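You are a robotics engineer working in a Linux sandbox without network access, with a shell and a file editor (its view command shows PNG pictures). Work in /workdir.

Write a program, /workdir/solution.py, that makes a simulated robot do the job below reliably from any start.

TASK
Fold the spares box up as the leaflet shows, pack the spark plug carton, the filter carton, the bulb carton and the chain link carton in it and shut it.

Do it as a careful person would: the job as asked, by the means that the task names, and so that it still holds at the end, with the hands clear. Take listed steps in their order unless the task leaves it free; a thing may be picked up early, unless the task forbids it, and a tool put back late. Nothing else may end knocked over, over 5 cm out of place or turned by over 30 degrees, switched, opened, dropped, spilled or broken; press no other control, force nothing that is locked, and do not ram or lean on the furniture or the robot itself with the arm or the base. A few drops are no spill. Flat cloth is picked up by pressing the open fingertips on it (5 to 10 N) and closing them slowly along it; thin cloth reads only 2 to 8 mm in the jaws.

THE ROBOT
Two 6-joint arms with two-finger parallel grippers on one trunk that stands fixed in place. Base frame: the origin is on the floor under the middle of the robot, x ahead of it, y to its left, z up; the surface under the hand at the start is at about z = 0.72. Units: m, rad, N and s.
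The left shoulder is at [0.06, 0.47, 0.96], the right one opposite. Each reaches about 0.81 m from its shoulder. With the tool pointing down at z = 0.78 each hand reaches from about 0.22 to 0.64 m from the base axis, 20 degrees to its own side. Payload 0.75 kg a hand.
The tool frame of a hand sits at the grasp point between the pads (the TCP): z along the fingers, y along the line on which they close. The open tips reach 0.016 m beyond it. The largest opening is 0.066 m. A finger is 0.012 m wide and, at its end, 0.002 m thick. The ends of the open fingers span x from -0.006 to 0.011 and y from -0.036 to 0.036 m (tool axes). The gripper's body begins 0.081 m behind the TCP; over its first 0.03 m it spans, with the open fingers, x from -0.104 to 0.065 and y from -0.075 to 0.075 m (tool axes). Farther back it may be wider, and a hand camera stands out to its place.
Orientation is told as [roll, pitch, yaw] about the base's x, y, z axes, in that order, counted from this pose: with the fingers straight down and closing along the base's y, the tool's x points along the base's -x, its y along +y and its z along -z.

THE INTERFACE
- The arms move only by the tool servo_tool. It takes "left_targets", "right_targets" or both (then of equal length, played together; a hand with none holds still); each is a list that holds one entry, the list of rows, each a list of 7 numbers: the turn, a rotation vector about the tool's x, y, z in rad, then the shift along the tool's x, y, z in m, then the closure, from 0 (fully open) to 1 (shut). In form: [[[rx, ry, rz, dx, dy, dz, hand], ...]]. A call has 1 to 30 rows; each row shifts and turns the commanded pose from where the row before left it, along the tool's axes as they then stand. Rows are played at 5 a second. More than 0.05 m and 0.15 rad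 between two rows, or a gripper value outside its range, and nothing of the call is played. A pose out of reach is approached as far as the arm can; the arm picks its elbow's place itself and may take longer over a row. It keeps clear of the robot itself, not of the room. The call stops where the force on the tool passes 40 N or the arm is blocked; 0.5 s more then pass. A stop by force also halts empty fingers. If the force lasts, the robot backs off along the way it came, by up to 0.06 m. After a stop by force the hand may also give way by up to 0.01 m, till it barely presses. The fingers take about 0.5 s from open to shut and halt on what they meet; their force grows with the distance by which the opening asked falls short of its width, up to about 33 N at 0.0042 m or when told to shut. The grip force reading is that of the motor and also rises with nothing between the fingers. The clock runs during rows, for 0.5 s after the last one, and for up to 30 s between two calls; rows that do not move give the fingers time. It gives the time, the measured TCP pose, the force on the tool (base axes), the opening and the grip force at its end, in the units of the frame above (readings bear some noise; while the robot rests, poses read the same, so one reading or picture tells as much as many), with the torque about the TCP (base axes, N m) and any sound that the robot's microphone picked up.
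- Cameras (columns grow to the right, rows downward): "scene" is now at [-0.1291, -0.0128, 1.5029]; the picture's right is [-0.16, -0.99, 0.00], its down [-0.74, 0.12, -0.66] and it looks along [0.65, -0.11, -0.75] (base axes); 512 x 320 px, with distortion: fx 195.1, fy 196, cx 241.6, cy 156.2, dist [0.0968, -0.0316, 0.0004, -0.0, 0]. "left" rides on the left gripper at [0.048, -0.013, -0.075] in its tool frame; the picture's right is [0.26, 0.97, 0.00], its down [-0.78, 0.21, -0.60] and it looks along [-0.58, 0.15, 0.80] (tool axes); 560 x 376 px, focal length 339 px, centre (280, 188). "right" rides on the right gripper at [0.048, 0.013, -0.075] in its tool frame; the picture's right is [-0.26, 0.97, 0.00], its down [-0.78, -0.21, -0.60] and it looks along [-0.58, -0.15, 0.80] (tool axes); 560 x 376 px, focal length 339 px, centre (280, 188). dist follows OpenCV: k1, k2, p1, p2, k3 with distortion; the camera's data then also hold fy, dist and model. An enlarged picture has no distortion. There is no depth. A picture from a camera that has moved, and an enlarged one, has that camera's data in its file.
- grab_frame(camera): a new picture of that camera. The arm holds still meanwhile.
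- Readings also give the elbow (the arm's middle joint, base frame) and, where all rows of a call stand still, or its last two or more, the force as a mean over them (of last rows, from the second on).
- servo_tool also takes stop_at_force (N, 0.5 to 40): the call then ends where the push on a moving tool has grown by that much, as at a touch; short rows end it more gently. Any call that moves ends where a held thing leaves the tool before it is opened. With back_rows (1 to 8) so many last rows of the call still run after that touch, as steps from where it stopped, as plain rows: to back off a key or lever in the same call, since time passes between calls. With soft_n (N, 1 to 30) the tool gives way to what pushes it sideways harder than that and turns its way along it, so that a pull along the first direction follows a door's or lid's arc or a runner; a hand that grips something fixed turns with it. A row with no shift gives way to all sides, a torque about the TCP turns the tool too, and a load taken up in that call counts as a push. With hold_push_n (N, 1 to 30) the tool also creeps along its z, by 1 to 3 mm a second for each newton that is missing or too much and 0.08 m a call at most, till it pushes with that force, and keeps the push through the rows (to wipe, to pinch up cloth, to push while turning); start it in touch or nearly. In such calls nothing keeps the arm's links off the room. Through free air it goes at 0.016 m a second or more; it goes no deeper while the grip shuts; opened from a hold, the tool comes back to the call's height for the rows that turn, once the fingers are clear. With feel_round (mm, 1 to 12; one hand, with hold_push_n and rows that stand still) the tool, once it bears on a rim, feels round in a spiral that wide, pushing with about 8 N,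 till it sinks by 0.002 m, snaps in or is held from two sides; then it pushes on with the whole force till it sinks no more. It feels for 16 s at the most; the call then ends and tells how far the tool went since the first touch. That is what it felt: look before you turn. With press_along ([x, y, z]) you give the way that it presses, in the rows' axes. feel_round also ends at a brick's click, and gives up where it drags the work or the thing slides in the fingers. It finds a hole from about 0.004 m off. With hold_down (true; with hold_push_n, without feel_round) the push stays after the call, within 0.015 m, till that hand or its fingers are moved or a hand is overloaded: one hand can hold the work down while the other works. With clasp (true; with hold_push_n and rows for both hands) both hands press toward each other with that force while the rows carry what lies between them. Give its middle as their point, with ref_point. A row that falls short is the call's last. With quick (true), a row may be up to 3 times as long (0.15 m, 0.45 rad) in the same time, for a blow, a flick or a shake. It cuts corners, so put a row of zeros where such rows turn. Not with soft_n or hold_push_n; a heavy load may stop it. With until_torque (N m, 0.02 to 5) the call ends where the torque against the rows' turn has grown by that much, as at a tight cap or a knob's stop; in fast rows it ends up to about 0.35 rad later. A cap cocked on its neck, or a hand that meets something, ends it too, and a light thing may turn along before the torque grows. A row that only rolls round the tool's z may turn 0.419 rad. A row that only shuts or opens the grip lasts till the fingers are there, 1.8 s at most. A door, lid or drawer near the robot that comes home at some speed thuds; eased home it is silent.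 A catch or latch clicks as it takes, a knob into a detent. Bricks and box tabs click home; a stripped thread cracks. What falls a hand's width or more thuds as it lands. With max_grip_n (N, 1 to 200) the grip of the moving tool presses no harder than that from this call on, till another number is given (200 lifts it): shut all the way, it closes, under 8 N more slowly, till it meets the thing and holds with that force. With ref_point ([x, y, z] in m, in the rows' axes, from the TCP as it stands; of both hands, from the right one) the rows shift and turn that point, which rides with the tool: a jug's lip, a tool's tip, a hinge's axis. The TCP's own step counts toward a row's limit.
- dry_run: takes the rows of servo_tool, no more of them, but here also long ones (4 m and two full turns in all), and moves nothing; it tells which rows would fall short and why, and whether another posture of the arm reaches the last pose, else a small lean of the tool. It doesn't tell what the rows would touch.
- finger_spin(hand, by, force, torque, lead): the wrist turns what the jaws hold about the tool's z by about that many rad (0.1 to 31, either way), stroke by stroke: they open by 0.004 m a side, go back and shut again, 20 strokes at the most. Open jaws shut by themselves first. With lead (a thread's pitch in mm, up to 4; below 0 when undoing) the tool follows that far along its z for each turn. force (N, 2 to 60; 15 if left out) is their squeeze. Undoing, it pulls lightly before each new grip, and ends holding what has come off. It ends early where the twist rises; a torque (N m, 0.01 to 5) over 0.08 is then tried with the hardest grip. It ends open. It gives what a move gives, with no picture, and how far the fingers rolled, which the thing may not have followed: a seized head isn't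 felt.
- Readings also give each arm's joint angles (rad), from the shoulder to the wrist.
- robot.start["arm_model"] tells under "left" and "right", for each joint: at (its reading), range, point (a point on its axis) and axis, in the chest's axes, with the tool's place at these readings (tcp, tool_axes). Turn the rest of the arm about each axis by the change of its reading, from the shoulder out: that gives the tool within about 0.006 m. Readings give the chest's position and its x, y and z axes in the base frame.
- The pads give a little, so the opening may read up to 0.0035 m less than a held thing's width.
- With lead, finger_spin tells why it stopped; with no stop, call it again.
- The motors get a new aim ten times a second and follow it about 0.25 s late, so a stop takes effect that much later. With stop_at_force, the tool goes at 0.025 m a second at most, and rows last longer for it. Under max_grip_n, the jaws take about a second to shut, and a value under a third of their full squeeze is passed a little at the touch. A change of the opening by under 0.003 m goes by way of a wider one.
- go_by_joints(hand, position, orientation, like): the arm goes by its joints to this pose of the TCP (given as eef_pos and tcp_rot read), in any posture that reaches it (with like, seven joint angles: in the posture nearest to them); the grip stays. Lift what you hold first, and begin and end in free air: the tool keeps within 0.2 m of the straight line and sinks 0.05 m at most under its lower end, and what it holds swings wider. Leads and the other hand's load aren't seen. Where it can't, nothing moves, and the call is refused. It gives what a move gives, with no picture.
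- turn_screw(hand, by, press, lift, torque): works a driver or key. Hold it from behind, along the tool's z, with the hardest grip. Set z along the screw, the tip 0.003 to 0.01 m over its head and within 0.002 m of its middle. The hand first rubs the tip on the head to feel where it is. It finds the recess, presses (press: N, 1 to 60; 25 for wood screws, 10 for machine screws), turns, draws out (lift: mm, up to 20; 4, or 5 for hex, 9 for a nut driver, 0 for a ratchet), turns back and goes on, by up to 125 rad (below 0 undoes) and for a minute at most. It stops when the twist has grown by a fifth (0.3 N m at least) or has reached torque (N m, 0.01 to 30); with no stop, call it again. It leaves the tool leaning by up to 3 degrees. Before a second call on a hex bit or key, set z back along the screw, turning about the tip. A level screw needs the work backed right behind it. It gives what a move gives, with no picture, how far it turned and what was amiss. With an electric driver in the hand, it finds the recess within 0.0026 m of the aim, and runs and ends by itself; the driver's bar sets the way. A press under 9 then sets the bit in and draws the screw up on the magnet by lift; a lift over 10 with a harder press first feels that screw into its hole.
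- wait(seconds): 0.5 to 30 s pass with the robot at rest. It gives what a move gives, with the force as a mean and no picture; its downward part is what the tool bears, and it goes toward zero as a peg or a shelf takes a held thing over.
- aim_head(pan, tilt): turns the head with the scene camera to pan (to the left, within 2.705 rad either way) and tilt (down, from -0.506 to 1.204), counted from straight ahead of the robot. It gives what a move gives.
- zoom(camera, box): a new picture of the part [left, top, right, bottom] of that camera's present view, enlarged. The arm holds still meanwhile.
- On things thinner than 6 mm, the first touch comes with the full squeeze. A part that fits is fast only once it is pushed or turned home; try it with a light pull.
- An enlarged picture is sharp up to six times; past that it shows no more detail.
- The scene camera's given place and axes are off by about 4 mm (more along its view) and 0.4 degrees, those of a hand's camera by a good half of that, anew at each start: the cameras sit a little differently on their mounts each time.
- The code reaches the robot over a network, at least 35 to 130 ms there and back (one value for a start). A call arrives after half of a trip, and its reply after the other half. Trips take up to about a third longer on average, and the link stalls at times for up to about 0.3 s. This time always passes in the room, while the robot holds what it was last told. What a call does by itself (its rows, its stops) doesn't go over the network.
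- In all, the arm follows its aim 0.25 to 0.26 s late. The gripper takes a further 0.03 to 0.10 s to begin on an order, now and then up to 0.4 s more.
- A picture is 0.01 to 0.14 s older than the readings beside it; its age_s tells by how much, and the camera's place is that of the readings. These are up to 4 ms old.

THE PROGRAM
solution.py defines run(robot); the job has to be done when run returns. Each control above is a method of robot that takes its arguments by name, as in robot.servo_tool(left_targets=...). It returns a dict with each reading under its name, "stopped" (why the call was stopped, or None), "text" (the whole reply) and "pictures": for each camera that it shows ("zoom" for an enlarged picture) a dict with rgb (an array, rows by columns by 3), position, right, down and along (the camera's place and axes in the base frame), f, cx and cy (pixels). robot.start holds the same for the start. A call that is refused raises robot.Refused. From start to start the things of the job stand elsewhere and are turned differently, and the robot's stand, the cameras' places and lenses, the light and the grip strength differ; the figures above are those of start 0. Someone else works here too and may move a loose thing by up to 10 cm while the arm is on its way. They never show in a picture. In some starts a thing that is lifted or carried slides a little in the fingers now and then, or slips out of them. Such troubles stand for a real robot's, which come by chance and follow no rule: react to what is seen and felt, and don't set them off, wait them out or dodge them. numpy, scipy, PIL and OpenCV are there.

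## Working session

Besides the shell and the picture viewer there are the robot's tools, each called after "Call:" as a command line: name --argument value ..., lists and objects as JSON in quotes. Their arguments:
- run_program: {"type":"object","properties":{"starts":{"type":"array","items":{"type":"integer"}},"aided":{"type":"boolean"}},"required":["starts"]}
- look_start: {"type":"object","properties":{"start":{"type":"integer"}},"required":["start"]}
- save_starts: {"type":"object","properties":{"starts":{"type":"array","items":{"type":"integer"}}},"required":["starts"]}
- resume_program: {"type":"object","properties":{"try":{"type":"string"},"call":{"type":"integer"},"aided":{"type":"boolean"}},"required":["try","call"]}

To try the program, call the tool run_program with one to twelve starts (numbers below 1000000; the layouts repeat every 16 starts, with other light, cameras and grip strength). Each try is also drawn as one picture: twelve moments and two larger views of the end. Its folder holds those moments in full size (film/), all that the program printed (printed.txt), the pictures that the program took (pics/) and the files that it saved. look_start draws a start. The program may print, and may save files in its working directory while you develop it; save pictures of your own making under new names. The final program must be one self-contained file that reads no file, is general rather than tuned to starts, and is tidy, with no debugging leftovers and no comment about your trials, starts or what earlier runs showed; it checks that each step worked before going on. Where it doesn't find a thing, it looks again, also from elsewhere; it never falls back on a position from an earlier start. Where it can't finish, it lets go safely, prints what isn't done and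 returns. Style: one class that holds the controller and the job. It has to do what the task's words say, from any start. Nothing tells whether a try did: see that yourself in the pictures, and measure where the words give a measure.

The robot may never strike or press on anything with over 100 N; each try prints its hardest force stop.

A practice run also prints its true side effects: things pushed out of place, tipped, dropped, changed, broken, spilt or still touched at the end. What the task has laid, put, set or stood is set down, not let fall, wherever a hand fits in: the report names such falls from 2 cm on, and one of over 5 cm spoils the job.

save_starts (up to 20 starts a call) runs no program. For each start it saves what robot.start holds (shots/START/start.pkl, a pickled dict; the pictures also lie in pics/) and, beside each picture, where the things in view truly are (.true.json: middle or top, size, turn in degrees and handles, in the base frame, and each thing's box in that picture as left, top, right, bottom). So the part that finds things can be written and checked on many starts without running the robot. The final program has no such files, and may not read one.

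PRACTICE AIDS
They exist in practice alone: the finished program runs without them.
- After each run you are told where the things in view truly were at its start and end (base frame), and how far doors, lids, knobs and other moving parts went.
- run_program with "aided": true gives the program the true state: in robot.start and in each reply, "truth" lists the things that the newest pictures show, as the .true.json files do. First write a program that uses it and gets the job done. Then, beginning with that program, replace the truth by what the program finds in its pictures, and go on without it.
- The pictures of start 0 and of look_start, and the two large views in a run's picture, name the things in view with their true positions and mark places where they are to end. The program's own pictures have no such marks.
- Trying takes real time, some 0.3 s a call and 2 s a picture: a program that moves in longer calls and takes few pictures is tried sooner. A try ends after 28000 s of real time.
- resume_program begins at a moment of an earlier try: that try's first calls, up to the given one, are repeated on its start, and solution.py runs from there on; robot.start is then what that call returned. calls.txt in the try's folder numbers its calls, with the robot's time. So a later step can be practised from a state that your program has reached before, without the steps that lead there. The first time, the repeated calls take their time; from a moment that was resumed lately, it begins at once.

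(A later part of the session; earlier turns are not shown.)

```bash
cd /workdir && ls -la . src tools
```

```text
.:
total 100
drwxr-xr-x 10 agent agent  4096 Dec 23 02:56 .
drwxr-xr-x 22 root  root   4096 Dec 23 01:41 ..
drwxr-xr-x  2 agent agent  4096 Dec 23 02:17 old
drwxr-xr-x  2 agent agent  4096 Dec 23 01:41 pics
drwxr-xr-x 31 agent agent  4096 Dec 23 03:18 runs
drwxr-xr-x 18 agent agent  4096 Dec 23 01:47 shots
-rw-r--r--  1 agent agent 49668 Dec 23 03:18 solution.py
drwxr-xr-x  2 agent agent  4096 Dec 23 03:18 src
drwxr-xr-x  3 agent agent  4096 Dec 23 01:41 start0
drwxr-xr-x  2 agent agent  4096 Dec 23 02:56 tmp
drwxr-xr-x  2 agent agent  4096 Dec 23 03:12 tools

src:
total 104
drwxr-xr-x  2 agent agent  4096 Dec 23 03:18 .
drwxr-xr-x 10 agent agent  4096 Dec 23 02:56 ..
-rw-r--r--  1 agent agent 11918 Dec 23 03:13 a_geom.py
-rw-r--r--  1 agent agent  7312 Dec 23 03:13 b_motion.py
-rw-r--r--  1 agent agent  8990 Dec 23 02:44 c_vision.py
-rw-r--r--  1 agent agent  9208 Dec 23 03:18 common.py
-rw-r--r--  1 agent agent  3297 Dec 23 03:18 dev.py
-rw-r--r--  1 agent agent   126 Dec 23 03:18 exp.py
-rw-r--r--  1 agent agent  2778 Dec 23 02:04 kin.py
-rw-r--r--  1 agent agent 28220 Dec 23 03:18 lib.py
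-rw-r--r--  1 agent agent  8817 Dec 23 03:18 state.py

tools:
total 100
drwxr-xr-x  2 agent agent 4096 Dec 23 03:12 .
drwxr-xr-x 10 agent agent 4096 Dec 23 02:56 ..
-rwxr-xr-x  1 agent agent  219 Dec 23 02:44 build.sh
-rw-r--r--  1 agent agent 5088 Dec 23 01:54 cal1.py
-rw-r--r--  1 agent agent 2371 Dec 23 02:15 cal2.py
-rw-r--r--  1 agent agent  668 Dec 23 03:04 calls.py
-rw-r--r--  1 agent agent  206 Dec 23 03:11 end.py
-rw-r--r--  1 agent agent  800 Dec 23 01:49 geom.py
-rw-r--r--  1 agent agent 1473 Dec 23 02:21 ident.py
-rw-r--r--  1 agent agent  879 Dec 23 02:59 keep.py
-rw-r--r--  1 agent agent 1629 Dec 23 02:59 keepfit.py
-rwxr-xr-x  1 agent agent  325 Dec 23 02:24 last.sh
-rw-r--r--  1 agent agent 1267 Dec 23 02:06 maps.py
-rw-r--r--  1 agent agent 3013 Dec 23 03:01 mock.py
-rw-r--r--  1 agent agent  748 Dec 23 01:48 mont.py
-rw-r--r--  1 agent agent  863 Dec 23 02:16 ortho.py
-rw-r--r--  1 agent agent 1115 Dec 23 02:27 ov.py
-rw-r--r--  1 agent agent 1534 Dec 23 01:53 rect.py
-rw-r--r--  1 agent agent 1173 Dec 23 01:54 rectg.py
-rw-r--r--  1 agent agent  246 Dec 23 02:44 resume.py
-rw-r--r--  1 agent agent  954 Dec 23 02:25 show.py
-rw-r--r--  1 agent agent  669 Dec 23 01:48 starts.py
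-rw-r--r--  1 agent agent  895 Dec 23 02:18 t_find.py
-rw-r--r--  1 agent agent  486 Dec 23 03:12 top.py
```

```bash
cd /workdir && cat src/a_geom.py src/b_motion.py
```

```text
"""Fold the spares box, pack the four cartons in it and shut it.

Lengths are in mm, forces in N. Joint angles are in rad, all other angles in degrees.
The box frame lies on the bench under the middle of the box's floor: y runs toward the lid.
"""
import re
import time
from collections import namedtuple

import cv2
import numpy as np
from scipy.spatial.transform import Rotation

ARMS = ('left', 'right')
BENCH_Z = 720.0
CARD = 2.8
OPEN = 66.0

SHOULDER = {'left': np.array([60.0, 470, 960]), 'right': np.array([60.0, -470, 960])}
UPPER_ARM, UPPER_ARM_SKEW, FOREARM, HAND = 305.85, 0.19595, 300.0, 199.7
TIP = np.array([2.5, 0, 16])
LIMITS = np.array([[-3.05, -1.81, 0.25, -3.05, -1.83, -3.05], [3.05, 1.22, 3.1, 3.05, 2.19, 3.05]])
DEAD_BAND = np.array([3.1, 10.6, 6.8, 1.0, 2.0, 5.9]) / 1000
STIFFNESS = np.array([70, 440, 380, 60, 60, 20]) * 1000.0

BODY = np.array([[(-300, -1, 785), (165, 600, 833)], [(-100, 390, 800), (140, 550, 1010)]])

Goal = namedtuple('Goal', 'pose opening wrench')
View = namedtuple('View', 'camera rgb f centre joints place')
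Panel = namedtuple('Panel', 'parent hinge outward outline')


def sin(degrees):
    return np.sin(np.radians(degrees))


def cos(degrees):
    return np.cos(np.radians(degrees))


def bearing(v):
    return np.degrees(np.arctan2(v[1], v[0]))


def unit(v):
    v = np.asarray(v, float)
    return v / np.linalg.norm(v, axis=-1, keepdims=True)


def turn(vector):
    """Rotation matrix of a rotation vector in rad."""
    return cv2.Rodrigues(np.asarray(vector, float))[0]


def turn_y(angle):
    return turn([0, angle, 0])


def turn_z(angle):
    return turn([0, 0, angle])


def about(axis, degrees):
    return turn(unit(axis) * np.radians(degrees))


def pose(position, axes):
    result = np.eye(4)
    result[:3, :3], result[:3, 3] = axes, position
    return result


def carry(frame, points):
    return np.asarray(points, float) @ frame[:3, :3].T + frame[:3, 3]


def step_between(a, b):
    """Rotation vector and shift, in the axes of pose a, that lead to pose b."""
    step = np.linalg.inv(a) @ b
    return Rotation.from_matrix(step[:3, :3]).as_rotvec(), step[:3, 3]


def hand_axes(closing, toward=0.0, lean=0.0):
    """Axes of a hand whose y has the bearing `closing`, then leant toward a bearing."""
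    upright = about([0, 0, 1], closing - 90) @ np.diag([-1.0, 1, -1])
    return about([-sin(toward), cos(toward), 0], lean) @ upright


def arm_chain(arm, q):
    """A point on and the axis of each joint, and the pose of the point between the fingertips."""
    waist = turn_z(q[0])
    elbow = SHOULDER[arm] + (waist @ turn_y(q[1] + UPPER_ARM_SKEW))[:, 2] * UPPER_ARM
    forearm = waist @ turn_y(q[1] + q[2]) @ turn_z(q[3])
    wrist = elbow + forearm[:, 2] * FOREARM
    hand = forearm @ turn_y(q[4]) @ turn_z(q[5])
    points = np.array([SHOULDER[arm], SHOULDER[arm], elbow, wrist, wrist, wrist])
    axes = np.array([waist[:, 2], waist[:, 1], waist[:, 1], forearm[:, 2], forearm[:, 1], hand[:, 2]])
    return points, axes, pose(wrist + hand @ (TIP + [0, 0, HAND]), hand)


def tip_pose(arm, q):
    return arm_chain(arm, q)[2]


def tcp_pose(arm, q):
    return tip_pose(arm, q) @ pose(-TIP, np.eye(3))


def jacobian(arm, q):
    points, axes, tip = arm_chain(arm, q)
    return np.vstack([np.cross(axes, tip[:3, 3] - points).T, axes.T])


def sag(arm, q):
    """How far the arm's own weight pulls each joint from its command."""
    points, axes, tip = arm_chain(arm, q)
    hand = tip[:3, :3] @ [-17, 0, 100]
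    forearm = hand + 2.26 * (points[3] - points[2])
    levers = np.array([hand, forearm + 2.81 * (points[2] - points[1]), forearm, hand, hand, hand])
    return (axes * np.cross(levers, [0, 0, -1])).sum(1) * [0, 1.6, 1.6, 16, 5.9, 0] / 1e5


def solve_arm(arm, tip, roll=0.0):
    """Joint angles for a fingertip pose with the forearm rolled near `roll`; None if out of reach."""
    wrist = carry(tip, -TIP - [0, 0, HAND]) - SHOULDER[arm]
    straightness = (wrist @ wrist - UPPER_ARM ** 2 - FOREARM ** 2) / (2 * UPPER_ARM * FOREARM)
    if abs(straightness) > 1:
        return None
    bend = np.arccos(straightness)
    waist = np.arctan2(wrist[1], wrist[0])
    shoulder = (np.arctan2(np.hypot(wrist[0], wrist[1]), wrist[2]) - UPPER_ARM_SKEW
                - np.arctan2(FOREARM * np.sin(bend), UPPER_ARM + FOREARM * straightness))
    elbow = bend + UPPER_ARM_SKEW
    rest = (turn_z(waist) @ turn_y(shoulder + elbow)).T @ tip[:3, :3]
    postures = [np.array([waist, shoulder, elbow, np.arctan2(s * rest[1, 2], s * rest[0, 2]),
                          s * np.arccos(np.clip(rest[2, 2], -1, 1)),
                          np.arctan2(s * rest[2, 1], -s * rest[2, 0])]) for s in (1, -1)]
    q = min(postures, key=lambda q: abs(q[3] - roll))
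    return q if ((q >= LIMITS[0]) & (q <= LIMITS[1])).all() else None


def hand_points():
    """Points on the hand's surface, from between the fingertips, and how each moves with the opening."""
    def taper(first, last, count):
        return [(x, y, z) for z, x0, x1, y0, y1 in np.linspace(first, last, count)
                for x in np.linspace(x0, x1, 2 + int((x1 - x0) / 30)) for y in np.linspace(y0, y1, 2 + int((y1 - y0) / 30))]

    finger = np.array(taper((0, -5, 5, 0, 2), (-53, -24, 16, 0, 24), 5) + taper((-68, -29, 24, 0, 26), (-89, -26, 22, 0, 26), 2))
    body = (taper((-89, -24, 18, -75, 75), (-119, -24, 18, -75, 75), 3) + taper((-88, 20, 62, -25, 25), (-115, 20, 62, -25, 25), 2)
            + taper((-113, -114, -30, -25, 25), (-152, -110, -30, -25, 25), 3)
            + taper((-135, -30, 25, -32, 32), (-230, -24, 25, -30, 30), 5))
    points = np.vstack([finger, finger * [1, -1, 1], body])
    return points, np.outer(np.repeat([0.5, -0.5, 0], [len(finger), len(finger), len(body)]), [0, 1, 0])


HAND_POINTS, HAND_SPREAD = hand_points()


def hand_cloud(goal):
    return carry(goal.pose, HAND_POINTS + goal.opening * HAND_SPREAD)


def block_gap(points, low, high):
    """Distance of points from a block; below zero inside it."""
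    beyond = np.maximum(low - points, points - high)
    return np.linalg.norm(np.maximum(beyond, 0), axis=-1) + np.minimum(beyond.max(-1), 0)


def body_gap(points):
    """Least distance of points from the robot's plate and shoulders."""
    folded = np.stack([points[..., 0], np.abs(points[..., 1]), points[..., 2]], -1)
    return np.min([block_gap(folded, low, high).min(-1) for low, high in BODY], 0)


def box_panels():
    """The blank's panels; each outline begins and ends on the panel's hinge."""
    def across(half):
        return half + [(-x, y) for x, y in reversed(half)]

    slot = [(29.5, -67.4), (29.5, -63.4), (65.5, -63.4), (65.5, -67.4)]
    table = {
        'floor': (None, (0, 1), across([(86.6, -71.6), (86.6, 71.6)])),
        'front': ('floor', (0, -1), across([(87.6, -71.6), (87.6, -119.6)])),
        'rim': ('front', (0, -1), across([(83.6, -119.6), (83.6, -126.5)])),
        'inner': ('rim', (0, -1), across([(83.7, -126.5), (80.7, -172.7), (64, -172.7), (63.5, -175.7),
                                          (31.5, -175.7), (31, -172.7)])),
        'back': ('floor', (0, 1), across([(86.5, 71.6), (86.5, 119.6)])),
        'lid': ('back', (0, 1), across([(82.3, 119.6), (82.3, 252.5)])),
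        'tuck': ('lid', (0, 1), across([(76.7, 252.5), (65.7, 291.2)]))}
    for s in (1, -1):
        halves = {
            'side': ('floor', (s, 0), [(86.6, -68.4), (134.2, -68.4), (134.2, 68.4), (86.6, 68.4)]),
            'front ear': (('side', s), (0, -1), [(89.3, -68.4), (89.3, -128.6), (122.3, -128.6),
                                                 (132.3, -109), (132.3, -68.4)]),
            'back ear': (('side', s), (0, 1), [(89.3, 68.4), (89.3, 123), (122.2, 123), (132.3, 103.2),
                                               (132.3, 68.4)]),
            'wing': ('lid', (s, 0), [(82.3, 125), (91, 127), (98.7, 132.4), (107.3, 142.5), (121.7, 168.3),
                                     (121.7, 229.9), (82.3, 244.7)])}
        for name, (parent, outward, outline) in halves.items():
            table[name, s] = (parent, outward, [(s * x, y) for x, y in outline])
    panels = {}
    for name, (parent, outward, outline) in table.items():
        outline = np.array([(x, y, CARD / 2) for x, y in outline])
        panels[name] = Panel(parent, outline[0], np.array([*outward, 0.0]), outline)
    return panels, [np.array([(s * x, y, CARD / 2) for x, y in slot]) for s in (1, -1)]


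PANELS, SLOTS = box_panels()
NAMES = list(PANELS)

# Layout of the estimate: the box's x, y and yaw, its hinges, the joints' offsets, the cameras' mounts.
PLACE = slice(0, 3)
HINGE = {name: 2 + k for k, name in enumerate(NAMES) if k}
OFFSETS = {'left': slice(17, 23), 'right': slice(23, 29)}
MOUNT = {'left': slice(29, 35), 'right': slice(35, 41), 'scene': slice(41, 47)}
ESTIMATE_SIZE = 47


def box_frame(estimate):
    x, y, yaw = estimate[PLACE]
    return pose([x, y, BENCH_Z], turn_z(np.radians(yaw)))


def panel_frames(estimate):
    """For each panel, the frame that carries it from the flat blank to where it is."""
    frames = {'floor': box_frame(estimate)}
    for name, index in HINGE.items():
        panel = PANELS[name]
        fold = turn(np.array([panel.outward[1], -panel.outward[0], 0]) * np.radians(estimate[index]))
        frames[name] = frames[panel.parent] @ pose(panel.hinge - fold @ panel.hinge, fold)
    return np.array(list(frames.values()))


def within(outline, points):
    """Which points lie, seen along z, inside an outline."""
    a, b = outline[:, None, :2], np.roll(outline, 1, 0)[:, None, :2]
    x, y = points[:, 0], points[:, 1]
    spans = (a[..., 1] > y) != (b[..., 1] > y)
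    share = (y - a[..., 1]) / np.where(spans, b[..., 1] - a[..., 1], 1)
    return (spans & (x < a[..., 0] + share * (b[..., 0] - a[..., 0]))).sum(0) % 2 == 1


def edge_marks():
    """Points along the panels' edges: owner, place, outward normal, and the panel beyond (-1: none)."""
    marks = []
    loops = [(k, panel.outline) for k, panel in enumerate(PANELS.values())] + [(0, slot) for slot in SLOTS]
    for number, (owner, outline) in enumerate(loops):
        hole = number >= len(PANELS)
        for a, b in zip(outline, np.roll(outline, 1, 0)):
            length = np.linalg.norm(b - a)
            normal = np.cross(unit(b - a), [0, 0, 1])
            if within(outline, np.array([(a + b) / 2 + 0.3 * normal]))[0] != hole:
                normal = -normal
            for along in np.linspace(3, length - 3, int(length / 4.5)) if length > 9 else []:
                point = a + along * unit(b - a)
                beyond = [k for k, panel in enumerate(PANELS.values())
                          if not hole and within(panel.outline, np.array([point + 0.5 * normal]))[0]]
                marks.append((owner, point, normal, beyond[0] if beyond else -1))
    return [np.array(column) for column in zip(*marks)]


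MARK_OWNER, MARK_POINT, MARK_NORMAL, MARK_BEYOND = edge_marks()


def camera_pose(view, estimate):
    mount = estimate[MOUNT[view.camera]]
    error = pose(mount[3:], turn(mount[:3]))
    if view.camera == 'scene':
        return view.place @ error
    return tcp_pose(view.camera, view.joints[view.camera] + estimate[OFFSETS[view.camera]]) @ view.place @ error


def project(view, camera, points):
    local = (points - camera[:3, 3]) @ camera[:3, :3]
    return view.centre + view.f * local[..., :2] / np.maximum(local[..., 2:], 1.0)


def sample(image, pixels):
    """Colours at a 2D array of pixel places; NaN outside the picture."""
    pixels = pixels.astype(np.float32)
    return cv2.remap(image, pixels[..., 0], pixels[..., 1], cv2.INTER_LINEAR,
                     borderMode=cv2.BORDER_CONSTANT, borderValue=(np.nan,) * 4)


def on_panels(frames, owners, points):
    return np.einsum('nij,nj->ni', frames[owners, :3, :3], points) + frames[owners, :3, 3]


class Trouble(Exception):
    """A step could not be done."""


class BoxPacker:
    """Controls both arms and does the job."""

    def __init__(self, robot):
        self.robot = robot
        self.reply = robot.start
        self.scene = dict(robot.start['pictures']['scene'])
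        self.scene['size'] = np.array(self.scene.pop('rgb').shape[1::-1])
        self.estimate = np.zeros(ESTIMATE_SIZE)
        self.trend = {arm: np.zeros(6) for arm in ARMS}
        self.sent, self.goal, self.aim = {}, {}, {}
        for arm in ARMS:
            self.rebase(arm, OPEN)

    # ---- Arms ----

    def read_joints(self, arm):
        mirror = -1 if arm == 'left' else 1
        return np.array(self.reply[arm + '_joint angles'])[[0, 1, 3, 4, 5, 6]] * [mirror, 1, 1, mirror, 1, mirror]

    def read_tcp(self, arm):
        axes = Rotation.from_euler('xyz', self.reply[arm + '_tcp_rot']).as_matrix() @ hand_axes(90)
        return pose(1000 * np.array(self.reply[arm + '_eef_pos']), axes)

    def joints(self, arm):
        return self.read_joints(arm) + self.estimate[OFFSETS[arm]]

    def tip(self, arm):
        return tip_pose(arm, self.joints(arm))

    def opening(self, arm):
        return 1000 * self.reply[arm + '_opening']

    def rebase(self, arm, opening):
        """Go on from the measured pose, as the robot does after a stop."""
        self.sent[arm] = self.read_tcp(arm)
        self.aim[arm] = self.joints(arm)
        self.goal[arm] = Goal(self.tip(arm), opening, np.zeros(6))

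    def swing(self, arm, tip):
        """Go to a pose in free air by joints."""
        tcp = tip @ pose(-TIP, np.eye(3))
        angles = Rotation.from_matrix(tcp[:3, :3] @ hand_axes(90)).as_euler('xyz')
        self.reply = self.robot.go_by_joints(hand=arm, position=(tcp[:3, 3] / 1000).tolist(),
                                             orientation=angles.tolist())
        self.rebase(arm, self.goal[arm].opening)
        self.sent[arm] = tcp

    def at(self, point, axes, opening, finger=0.0, push=(0, 0, 0)):
        """Goal from box-frame terms: the place on the tip line, `finger` mm along y, pushes at `point`."""
        frame = box_frame(self.estimate)
        axes, force = frame[:3, :3] @ axes, frame[:3, :3] @ push
        lever = finger * axes[:, 1]
        return Goal(pose(carry(frame, point) - lever, axes), opening, np.r_[force, np.cross(lever, force)])

    def spaced(self, paths, speed):
        """The goals of each row along the arms' paths, which keep step with each other."""
        rows = {arm: [self.goal[arm]] for arm in paths}
        for k in range(max(map(len, paths.values()))):
            legs = {arm: (rows[arm][-1], path[min(k, len(path) - 1)]) for arm, path in paths.items()}
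            count = 1.0
            for a, b in legs.values():
                rotation, shift = step_between(a.pose, b.pose)
                count = max(count, np.linalg.norm(shift) / (speed / 5), abs(b.opening - a.opening) / 25,
                            np.linalg.norm(rotation) / min(0.11, speed / 500),
                            np.linalg.norm(b.wrench[:3] - a.wrench[:3]) / 6)
            for arm, (a, b) in legs.items():
                rotation, shift = step_between(a.pose, b.pose)
                for s in np.linspace(0, 1, int(np.ceil(count - 1e-6)) + 1)[1:]:
                    rows[arm].append(Goal(a.pose @ pose(s * shift, turn(s * rotation)),
                                          a.opening + s * (b.opening - a.opening),
                                          a.wrench + s * (b.wrench - a.wrench)))
        return {arm: goals[1:] for arm, goals in rows.items()}

    def postures(self, arm, goals):
        result = [self.aim[arm]]
        for goal in goals:
            q = solve_arm(arm, goal.pose, result[-1][3])
            if q is None or np.abs(q - result[-1]).max() > 1.0 or body_gap(hand_cloud(goal)) < 20:
                raise Trouble(f'the {arm} arm cannot reach {np.round(goal.pose[:3, 3])}')
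            result.append(q)
        return result[1:]

    def command(self, arm, goal, q):
        """The step to send for a goal, led by what friction, sag and the wanted push take from it."""
        give = jacobian(arm, q).T / STIFFNESS[:, None]
        change = q - self.aim[arm] + 0.1 * give @ (goal.wrench - self.goal[arm].wrench)
        self.trend[arm] = np.clip(self.trend[arm] + change / 0.002, -1, 1)
        lead = DEAD_BAND * self.trend[arm] + give @ goal.wrench - sag(arm, q)
        before, self.sent[arm] = self.sent[arm], tcp_pose(arm, q - self.estimate[OFFSETS[arm]] + lead)
        self.goal[arm], self.aim[arm] = goal, q
        return step_between(before, self.sent[arm])

    def move(self, paths, speed=150.0, rest=0, **options):
        """Run arms along lists of goals; False if force or a block stopped it."""
        goals = {arm: path + path[-1:] * rest for arm, path in self.spaced(paths, speed).items()}
        postures = {arm: self.postures(arm, goals[arm]) for arm in goals}
        count, done = max(map(len, goals.values())), 0
        while done < count:
            rows, numbers = {arm: [] for arm in goals}, []
            while done < count and len(numbers) < 27:
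                steps = {arm: self.command(arm, goals[arm][done], postures[arm][done]) for arm in goals}
                parts = 1 + int(max(max(np.linalg.norm(rotation) / 0.148, np.linalg.norm(shift) / 49)
                                    for rotation, shift in steps.values()))
                for arm, (rotation, shift) in steps.items():
                    closure = np.clip(1 - goals[arm][done].opening / OPEN, 0, 1)
                    rows[arm] += [np.r_[rotation / parts, shift @ turn(rotation * n / parts) / (1000 * parts),
                                        closure].tolist() for n in range(parts)]
                done += 1
                numbers += [done] * parts
            self.servo(**{arm + '_targets': [rows[arm]] for arm in rows}, **options)
            if self.reply['stopped']:
                for arm in rows:
                    self.rebase(arm, self.goal[arm].opening)
                if 'left the tool' not in self.reply['stopped']:
                    return False
                row = re.search(r'row (\d+)', self.reply['stopped'])
                done = numbers[min(int(row.group(1)), len(numbers)) - 1] if row else done
        return True

    def servo(self, **arguments):
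        self.reply = self.robot.servo_tool(**arguments)

    def go(self, arm, *goals, **options):
        return self.move({arm: list(goals)}, **options)

    def travel(self, arm, goal):
        """Go through free air with the joints turning evenly."""
        first, last = self.aim[arm], solve_arm(arm, goal.pose)
        if last is None:
            raise Trouble(f'the {arm} arm cannot reach {np.round(goal.pose[:3, 3])}')
        count = int(max(np.abs(last - first).max() / 0.1,
                        np.linalg.norm((goal.pose - self.goal[arm].pose)[:3, 3]) / 36)) + 2
        return self.go(arm, *[goal._replace(pose=tip_pose(arm, q)) for q in np.linspace(first, last, count)[1:]],
                       speed=220)

    def hold(self, arm, seconds):
        """Keep a crease bent for a while, so that it takes a set."""
        while seconds > 0:
            time.sleep(min(seconds, 28))
            seconds -= 28.7
            if seconds > 0:
                self.go(arm, self.goal[arm])
```

```bash
cd /workdir && cat src/common.py src/dev.py src/exp.py tools/build.sh
```

```text
def G(p,R,w=OPEN,F=(0,0,0)): return Goal(pose(p,R),w,np.r_[F,0,0,0])
def survey(x,left=True):
    x.loud=False
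    x.swing('left',pose([330,400,1000],hand_axes(90))); x.swing('right',pose([330,-580,1020],hand_axes(90)))
    sc=x.find_blank(); B=box_frame(x.estimate); x.tag='cal'
    V=[x.scene_view(carry(B,[0,30,0]),4.5)]
    b=bearing(B[:3,3]-SHOULDER['left'])
    if left:
        for r,db,cl,ln in ((470,0,90,0),(520,8,50,10),(500,-8,130,5)):
            p=SHOULDER['left']+[r*cos(b+db),r*sin(b+db),-70]
            x.go('left',G(p,hand_axes(b+cl,b+180,ln)),rest=1,speed=220); V.append(x.hand_view('left'))
        x.go('left',G([330,400,1000],hand_axes(90)),speed=220)
    for p,cl,tw,ln in (((0,20,170),0,90,10),((-20,30,150),50,180,20),((0,60,170),90,0,0),((40,30,150),130,0,20),((0,20,170),180,90,10)):
        try:
            x.go('right',x.at(p,hand_axes(cl-90,tw,ln),OPEN),rest=1,speed=220); V.append(x.hand_view('right'))
        except Trouble as e: print(e)
    E=x.calibrate(V); e=x.estimate
    print('place',e[:3],[round(float(np.median(abs(x.misfit([v],[k],e)))),2) for v,k in zip(V,E)])
    x.loud=True
def ang(x,n): return x.robot.truth.get('spares box '+n,{'now':30})['now']
SN={1:'right',-1:'left'}
def back(x,d,up,w=None,a='right'):
    g=x.goal[a]; return Goal(pose([0,0,up],np.eye(3))@g.pose@pose([0,0,-d],np.eye(3)),g.opening if w is None else w,0*g.wrench)
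def st(x): return 'w %.1f g %.0f Fz %.0f dz %.1f |'%(x.opening('right'),x.reply['right_gripper_force'],x.reply['right_ft_force'][2],(x.tip('right')-x.goal['right'].pose)[2,3])

def goal_at(frame,point,axes,opening,finger=0.,press=0.):
    axes=frame[:3,:3]@axes; lever=finger*axes[:,1]; force=np.array([0,0,-press])
    return Goal(pose(carry(frame,point)-lever,axes),opening,np.r_[force,np.cross(lever,force)])
def crease(name,along):
    p=PANELS[name]; u=p.outward; o=p.hinge*np.abs(u)+np.abs(u[[1,0,2]])*along+[0,0,CARD/2]
    return pose(o,about([0,0,1],bearing(u)))
def place(B,gs,flip):
    return [Goal(B@g.pose@pose([0,0,0],turn_z(np.pi*flip)),g.opening,(g.wrench.reshape(2,3)@B[:3,:3].T).ravel()) for g in gs]
def margin(arm,gs):
    m=[]
    for g in gs:
        q=solve_arm(arm,g.pose)
        if q is None or q[4]<0: q=solve_arm(arm,g.pose,np.pi*np.sign(-q[3])) if q is not None else None
        if q is None: return -999
        m.append(min(body_gap(hand_cloud(g))-20,100*(q[4]-.25),100*(2.2-abs(q[3])),100*(3.05-abs(q[5])),50*(q[2]-.4)))
    return min(m)
def start(x,gs,arm='right'):
    B=box_frame(x.estimate); m=[margin(arm,place(B,gs,f)) for f in (0,1)]; x.flip=int(np.argmax(m))
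    if max(m)<0: raise Trouble('cannot %s'%m)
    x.travel(arm,place(B,gs,x.flip)[0])
def do(x,gs,arm='right',**k):
    if not x.go(arm,*place(box_frame(x.estimate),gs,x.flip),**k) and len(gs)>1: raise Trouble('stopped')
def C(F,u,w,lean,opening,finger=0.,press=0.): return goal_at(F,[u,0,w],hand_axes(0,180,lean),opening,finger,press)
def A(F,a,r,lean,opening,up=0,press=0.): return C(F,r*cos(a),r*sin(a)+up,lean,opening,0,press)
def real(x): return bool(x.reply['text'])
def slit(x,s):
    F=crease(('side',s),86)
    land=[C(F,57,110,-8,60,30),C(F,57,14,-8,60,30)]
    slide=[C(F,57,-1.4,-8,60,30),C(F,57,-1.4,-8,60,30,5),C(F,44,-1.4,-8,60,30,5),C(F,-13,.4,-2,60,-30,10),C(F,-13,.4,-2,60,-30,19)]
    shut=[C(F,2.4,.4,-2,34,-21.5,18)]; roll=[C(F,2.4,.4,20,34,-21.5,16),C(F,2.4,1.4,53,34,-21.5,10)]
    off=[C(F,2.4,2.4,53,60,-30),C(F,-2,30,45,66,-33),C(F,-2,100,0,66,-33)]
    for k in range(3):
        start(x,land+slide+roll+off); do(x,land); do(x,slide,speed=50); do(x,shut,rest=3); a=st(x)
        if x.opening('right')>37 or not real(x): break
        x.go('right',back(x,0,100)); x.peek('miss '+a,upd=True)
    else: raise Trouble('slit')
    do(x,roll,speed=50); do(x,off,speed=100); x.peek('slit done '+a,upd=True)
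def T(F,a,r,lean,w,press=0,du=0): return C(F,r*cos(a)+1.4*sin(a)+du,r*sin(a)-1.4*cos(a),lean,w,w/2,press)
def fold(x,name,along,a0,a1,length,hold=10,out=35,top=132,dz=0):
    F=crease(name,along); g=max(a0,90-out); rest=.62*a1-4.3; r=length-14
    come=[A(F,a0,length+10,g-90,40,80+dz),A(F,a0,length-2,g-90,40,18+dz),A(F,a0,length-10,g-90,40,dz)]
    shut=[A(F,(a0+g)/2,r,g-90,22,dz),A(F,g,r,g-90,0,dz)]
    roll=[A(F,a,r,a-90,0,0,3) for a in np.linspace(g,top,6)]
    push=[T(F,top,r,top-90,8,5),T(F,top+4,r,top-100,20,7),T(F,top+8,r,top-112,32,8),T(F,(top+8+a1)/2,r,12,32,8),T(F,a1,r,3,32,8)]
    off=[T(F,135,r,3,32,2),T(F,115,r,3,32),T(F,rest,r,0,32,0,8),T(F,rest,r+70,0,32,0,10)]
    start(x,come+shut+roll+push+off); do(x,come,speed=100); do(x,shut,speed=50,rest=3); a=st(x)
    if real(x) and not 1<x.opening('right')<8: x.peek(a); raise Trouble('grip')
    do(x,roll,speed=60); x.peek('rolled '+a+st(x),F[:3,3]); do(x,push,speed=60,rest=1); x.hold('right',hold); x.peek('pushed '+st(x),F[:3,3]); do(x,off,speed=70); x.peek('released',F[:3,3],upd=True)
def shift(x,gs,target,arm='right',speed=80,lift=0):
    e=x.estimate.copy(); P=[]
    for p in np.linspace(e[PLACE],target,int(abs(e[2]-target[2])/10)+2): e[PLACE]=p; P+=place(pose([0,0,lift],np.eye(3))@box_frame(e),gs[-1:],x.flip)
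    x.go(arm,*P,speed=speed); x.estimate[PLACE]=target
def start2(x,gs,target,arm='right'):
    e=x.estimate.copy(); e[PLACE]=target; D=np.linalg.inv(box_frame(x.estimate))@box_frame(e); e[PLACE]=(e[PLACE]+x.estimate[PLACE])/2
    start(x,gs+place(D,gs,0)+place(np.linalg.inv(box_frame(x.estimate))@box_frame(e),gs,0),arm)
def drag(x,xy):
    I=np.eye(4); g=lambda z,F: goal_at(I,[-30,-30,z],hand_axes(0),66,0,F); t=np.r_[xy,x.estimate[2]]
    start2(x,[g(110,0),g(2,10)],t); do(x,[g(15,0)]); do(x,[g(2,0),g(2,10)],speed=50); shift(x,[g(2,10)],t); do(x,[g(110,0)]); x.peek('dragged',upd=True)
def relocate(x,point,closing,target,top=110,lift=2):
    I=np.eye(4); g=lambda z,w: goal_at(I,[*point,z],hand_axes(closing),w)
    start2(x,[g(top,40),g(20,40)],target); do(x,[g(20,40)]); do(x,[g(20,0)],rest=3); a=st(x); shift(x,[g(20,0)],target,lift=lift); do(x,[g(20,0),g(20,36),g(20,36),g(top,36)]); x.peek('moved '+a,upd=True)
def ear(x,s,e,hold=12,end=143,press=24,extra=20):
    out=np.array([0,e,0.]); inn=np.array([-s,0,0.]); H=np.array([s*86.6,e*68.4,0]); I=np.eye(4)
    n=lambda p:-cos(p)*inn+sin(p)*out; An=H+43*(sin(end)*inn+cos(end)*out)-1.5*n(end)
    g=lambda p,w,z,F,t=6: goal_at(I,An+[0,0,z],hand_axes(bearing(n(p)),bearing(-n(p)),t),w,-w/2,F)
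    come=[g(44,66,110,0),g(44,66,14,0)]; down=[g(44,66,2,0),g(44,66,2,press)]; end+=extra
    sweep=[g(p,w,2,press,t) for p,w,t in zip(np.linspace(44,end,20),[66,66,66,66,66,62,58,54,50,46,42,38,34,30,26,22,18,14,9,4],[6]*14+[5,4,4,3,2,2])]
    off=[g(end-5,24,2,12),g(end-15,46,2,12),g(end-30,66,2,12),g(end-30,66,4,0),g(end-30,66,110,0)]
    start(x,come+sweep+off); do(x,come); do(x,down,speed=50); do(x,sweep,speed=80,rest=1); x.hold('right',hold); x.peek('pinched '+st(x),H); do(x,off,speed=100); x.peek('ear done',upd=True)
def chain(L,a):
    t=np.cumsum(a); return (np.array(L)*cos(t)).sum(),(np.array(L)*sin(t)).sum(),t[-1]
def front_up(x,inward=60):
    F=crease('front',0); r=36; l=-54
    come=[C(F,48,110,-10,66,-33),C(F,48,8,-20,66,-33),C(F,r,6,l,62,-31),C(F,r,3,l,52,-26)]
    shut=[C(F,r*cos(a),r*sin(a)+1.4,l,w,-w/2) for a,w in ((0,42),(9,33),(18,23),(27,13))]+[A(F,36,r,l,0)]
    roll=[A(F,a,r,a-90,0,0,3) for a in (40,60,75,92)]
    off=[A(F,75,r,-15,0),A(F,58,r,-32,0),A(F,52,r+2,-38,24),A(F,52,115,-38,30),A(F,52,115,0,30,40)]
    start(x,come+shut+roll+off); do(x,come,speed=100); x.peek('front at',F[:3,3]); do(x,shut,speed=40,rest=3); x.peek('front grip '+st(x),F[:3,3]); do(x,roll[:2],speed=60)
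    shift(x,roll[:2],x.estimate[PLACE]+np.r_[box_frame(x.estimate)[:2,1]*inward,0]); do(x,roll[2:],speed=60); x.hold('right',10); x.peek('front up '+st(x),F[:3,3]); do(x,off,speed=90); x.peek('front released',upd=True)
def front_roll(x,a0,top=66):
    F=crease('front',0); r=32; L=[48,6.9,r]
    def H(a,w,dr=0,up=0,P=0): u,z,t=chain([48,6.9,r+dr],a); return C(F,u,z+up,t-90,w,0,P)
    def Tp(a,l,w,f,P=6,du=0): u,z,t=chain(L,a); return C(F,u+1.4*sin(t)+du,z-1.4*cos(t),l,w,f*w/2,P)
    h=(top+2)/2; come=[H((a0,0,0),44,30,30),H((a0,0,0),44,22),H((a0,0,0),44)]; shut=[H((a0,0,0),0)]
    roll=[H(a,0,0,0,3) for a in ((70,5,5),(86,12,12),(88,24,24),(88,h,h))]
    push=[Tp((88,h+1,h+1),top,10,1,5,-1),Tp((88,h+3,h+3),top-10,24,1,6,-2),Tp((88,h+6,h+6),top-25,28,1,7,-3),Tp((88,44,44),15,24,1,7,-4),Tp((88,46,46),-12,18,1,7,-5)]
    swap=[Tp((88,46,46),-12,9,1,7,-5),Tp((88,46,46),-12,0,1,7,-5),Tp((88,46,46),14,0,1,7,-5)]+[Tp((88,46,46),14,w,-1,7,-6) for w in (8,16,24,32,40,48,56)]
    down=[Tp((88,52,52),6,56,-1,7,-7),Tp((88,58,58),0,48,-1,7,-7),Tp((89,64,64),0,36,-1,7,-7)]
    pinch=[Tp((90,a,a),0,w,-1,P,-7) for a,w,P in ((68,32,6),(72,28,5),(76,24,4),(80,20,3),(84,16,2),(87,12,1),(90,7,0))]
    off=[C(F,-10,19,0,30),C(F,-10,110,0,30)]
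    start(x,come+roll+push+swap+down+pinch+off); do(x,come,speed=100); do(x,shut,rest=3); a=st(x)
    if real(x) and not 1<x.opening('right')<8: x.peek(a); raise Trouble('grip')
    for n,g in (('roll',roll),('push',push),('swap',swap),('down',down),('pinch',pinch)):
        do(x,g,speed=55,rest=1); x.peek(n+' '+st(x),F[:3,3]+[0,0,30],7)
    do(x,off); x.peek('front done',upd=True)

import pickle
np.set_printoptions(precision=1, suppress=True, linewidth=200)
class Spy:
    def __init__(s, robot): s.r=robot; s.start=robot.start; s.Refused=robot.Refused; s.truth={}; s.new={}; s.n=0; s.note(robot.start)
    def note(s,r):
        if r.get('pictures'): s.new={t['name']:t for t in r.get('truth',[])}; s.truth.update(s.new)
    def __getattr__(s,k):
        def f(**a):
            r=getattr(s.r,k)(**a); s.n+=1; s.note(r); return r
        return f
class Dev(BoxPacker):
    def __init__(s, robot):
        s.calls=[]; s.views=[]; s.marks={}; s.tag=''; s.loud=True
        spy=Spy(robot)
        if STATE: spy.start=dict(spy.start,pictures={'scene':{'rgb':np.zeros((1,1))}})
        super().__init__(spy)
    def servo(s,**a):
        super().servo(**a); r=s.reply
        s.calls.append(dict(tag=s.tag,n=s.robot.n,arms=[k for k in ARMS if k+'_targets' in a],r={k:v for k,v in r.items() if k not in('pictures','truth')},sent=dict(s.sent),aim=dict(s.aim),trend=dict(s.trend),goal={k:tuple(g) for k,g in s.goal.items()}))
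        snd=[l for l in r['text'].split('\n') if 'sound' in l.lower() or 'heard' in l or 'click' in l or 'thud' in l]
        if snd: print('   SOUND',snd)
        if r['stopped']: print('   STOP',r['stopped'])
    def move(s,paths,**k):
        ok=super().move(paths,**k)
        if s.loud:
            for a in paths: s.show(a)
        return ok
    def show(s,a):
        B=box_frame(s.estimate)[:3,:3]; g=s.goal[a]; T=s.tip(a)
        print('   ',s.robot.n,a[0],'err',B.T@(T-g.pose)[:3,3],'rot',np.degrees(B.T@g.pose[:3,:3]@step_between(g.pose,T)[0]),'F',B.T@s.reply[a+'_ft_force'],'w %.1f g %.0f'%(s.opening(a),s.reply[a+'_gripper_force']))
    def view(s,camera,picture):
        v=super().view(camera,picture)
        s.views.append(dict(tag=s.tag,n=s.robot.n,view=tuple(v._replace(rgb=v.rgb.astype('uint8'))),truth=s.robot.new,est=s.estimate.copy(),w={a:s.opening(a) for a in ARMS})); return v
    def peek(s,tag,p=(0,0,30),zoom=5,upd=False):
        s.tag=tag; s.scene_view(carry(box_frame(s.estimate),p),zoom); t=s.robot.new; b=t.get('spares box'); d=''
        if b:
            tr=np.r_[1000*np.array(b['centre'][:2]),b['yaw']]
            if not hasattr(s,'t0'): s.t0=s.estimate[PLACE]-tr
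            e=tr+s.t0-s.estimate[PLACE]; e[2]=(e[2]+180)%360-180
            d='moved %s tilt %s'%(np.r_[box_frame(s.estimate)[:2,:2].T@e[:2],e[2]],b['tilt'])
            if upd and s.reply['text'] and abs(e).max()>.5: s.estimate[PLACE]+=e
        print('#',s.robot.n,tag,d,' '.join('%s=%.0f'%(''.join(w[0] for w in n.split()[2:]),x['now']) for n,x in sorted(t.items()) if 'now' in x and abs(x['now'])>0.5))
        s.mark()
    def mark(s):
        d={k:v for k,v in vars(s).items() if k not in('robot','reply','calls','views','marks')}; d['goal']={k:tuple(g) for k,g in s.goal.items()}
        s.marks[s.robot.n]=pickle.dumps((d,s.robot.truth,s.robot.n))
    def restore(s,b):
        d,s.robot.truth,s.robot.n=pickle.loads(b); d['goal']={k:Goal(*g) for k,g in d['goal'].items()}; vars(s).update(d)
    def save(s): pickle.dump(dict(marks=s.marks,calls=s.calls,views=s.views,est=s.estimate),open('log.pkl','wb'))
def run(robot):
    x=Dev(robot)
    if STATE: x.restore(__import__('base64').b64decode(STATE))
    try: experiment(x)
    finally: x.save()
def experiment(x):
    relocate(x,[-89,0],0,[375,-333,46]); front_up(x); front_roll(x,ang(x,'front wall') if real(x) else 51)
#!/bin/bash
cd /workdir; cat src/a_geom.py src/b_motion.py src/c_vision.py $(ls src/d_*.py 2>/dev/null) > src/lib.py
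cat src/lib.py src/state.py src/dev.py $(ls src/common.py 2>/dev/null) ${1:-src/exp.py} > solution.py
```

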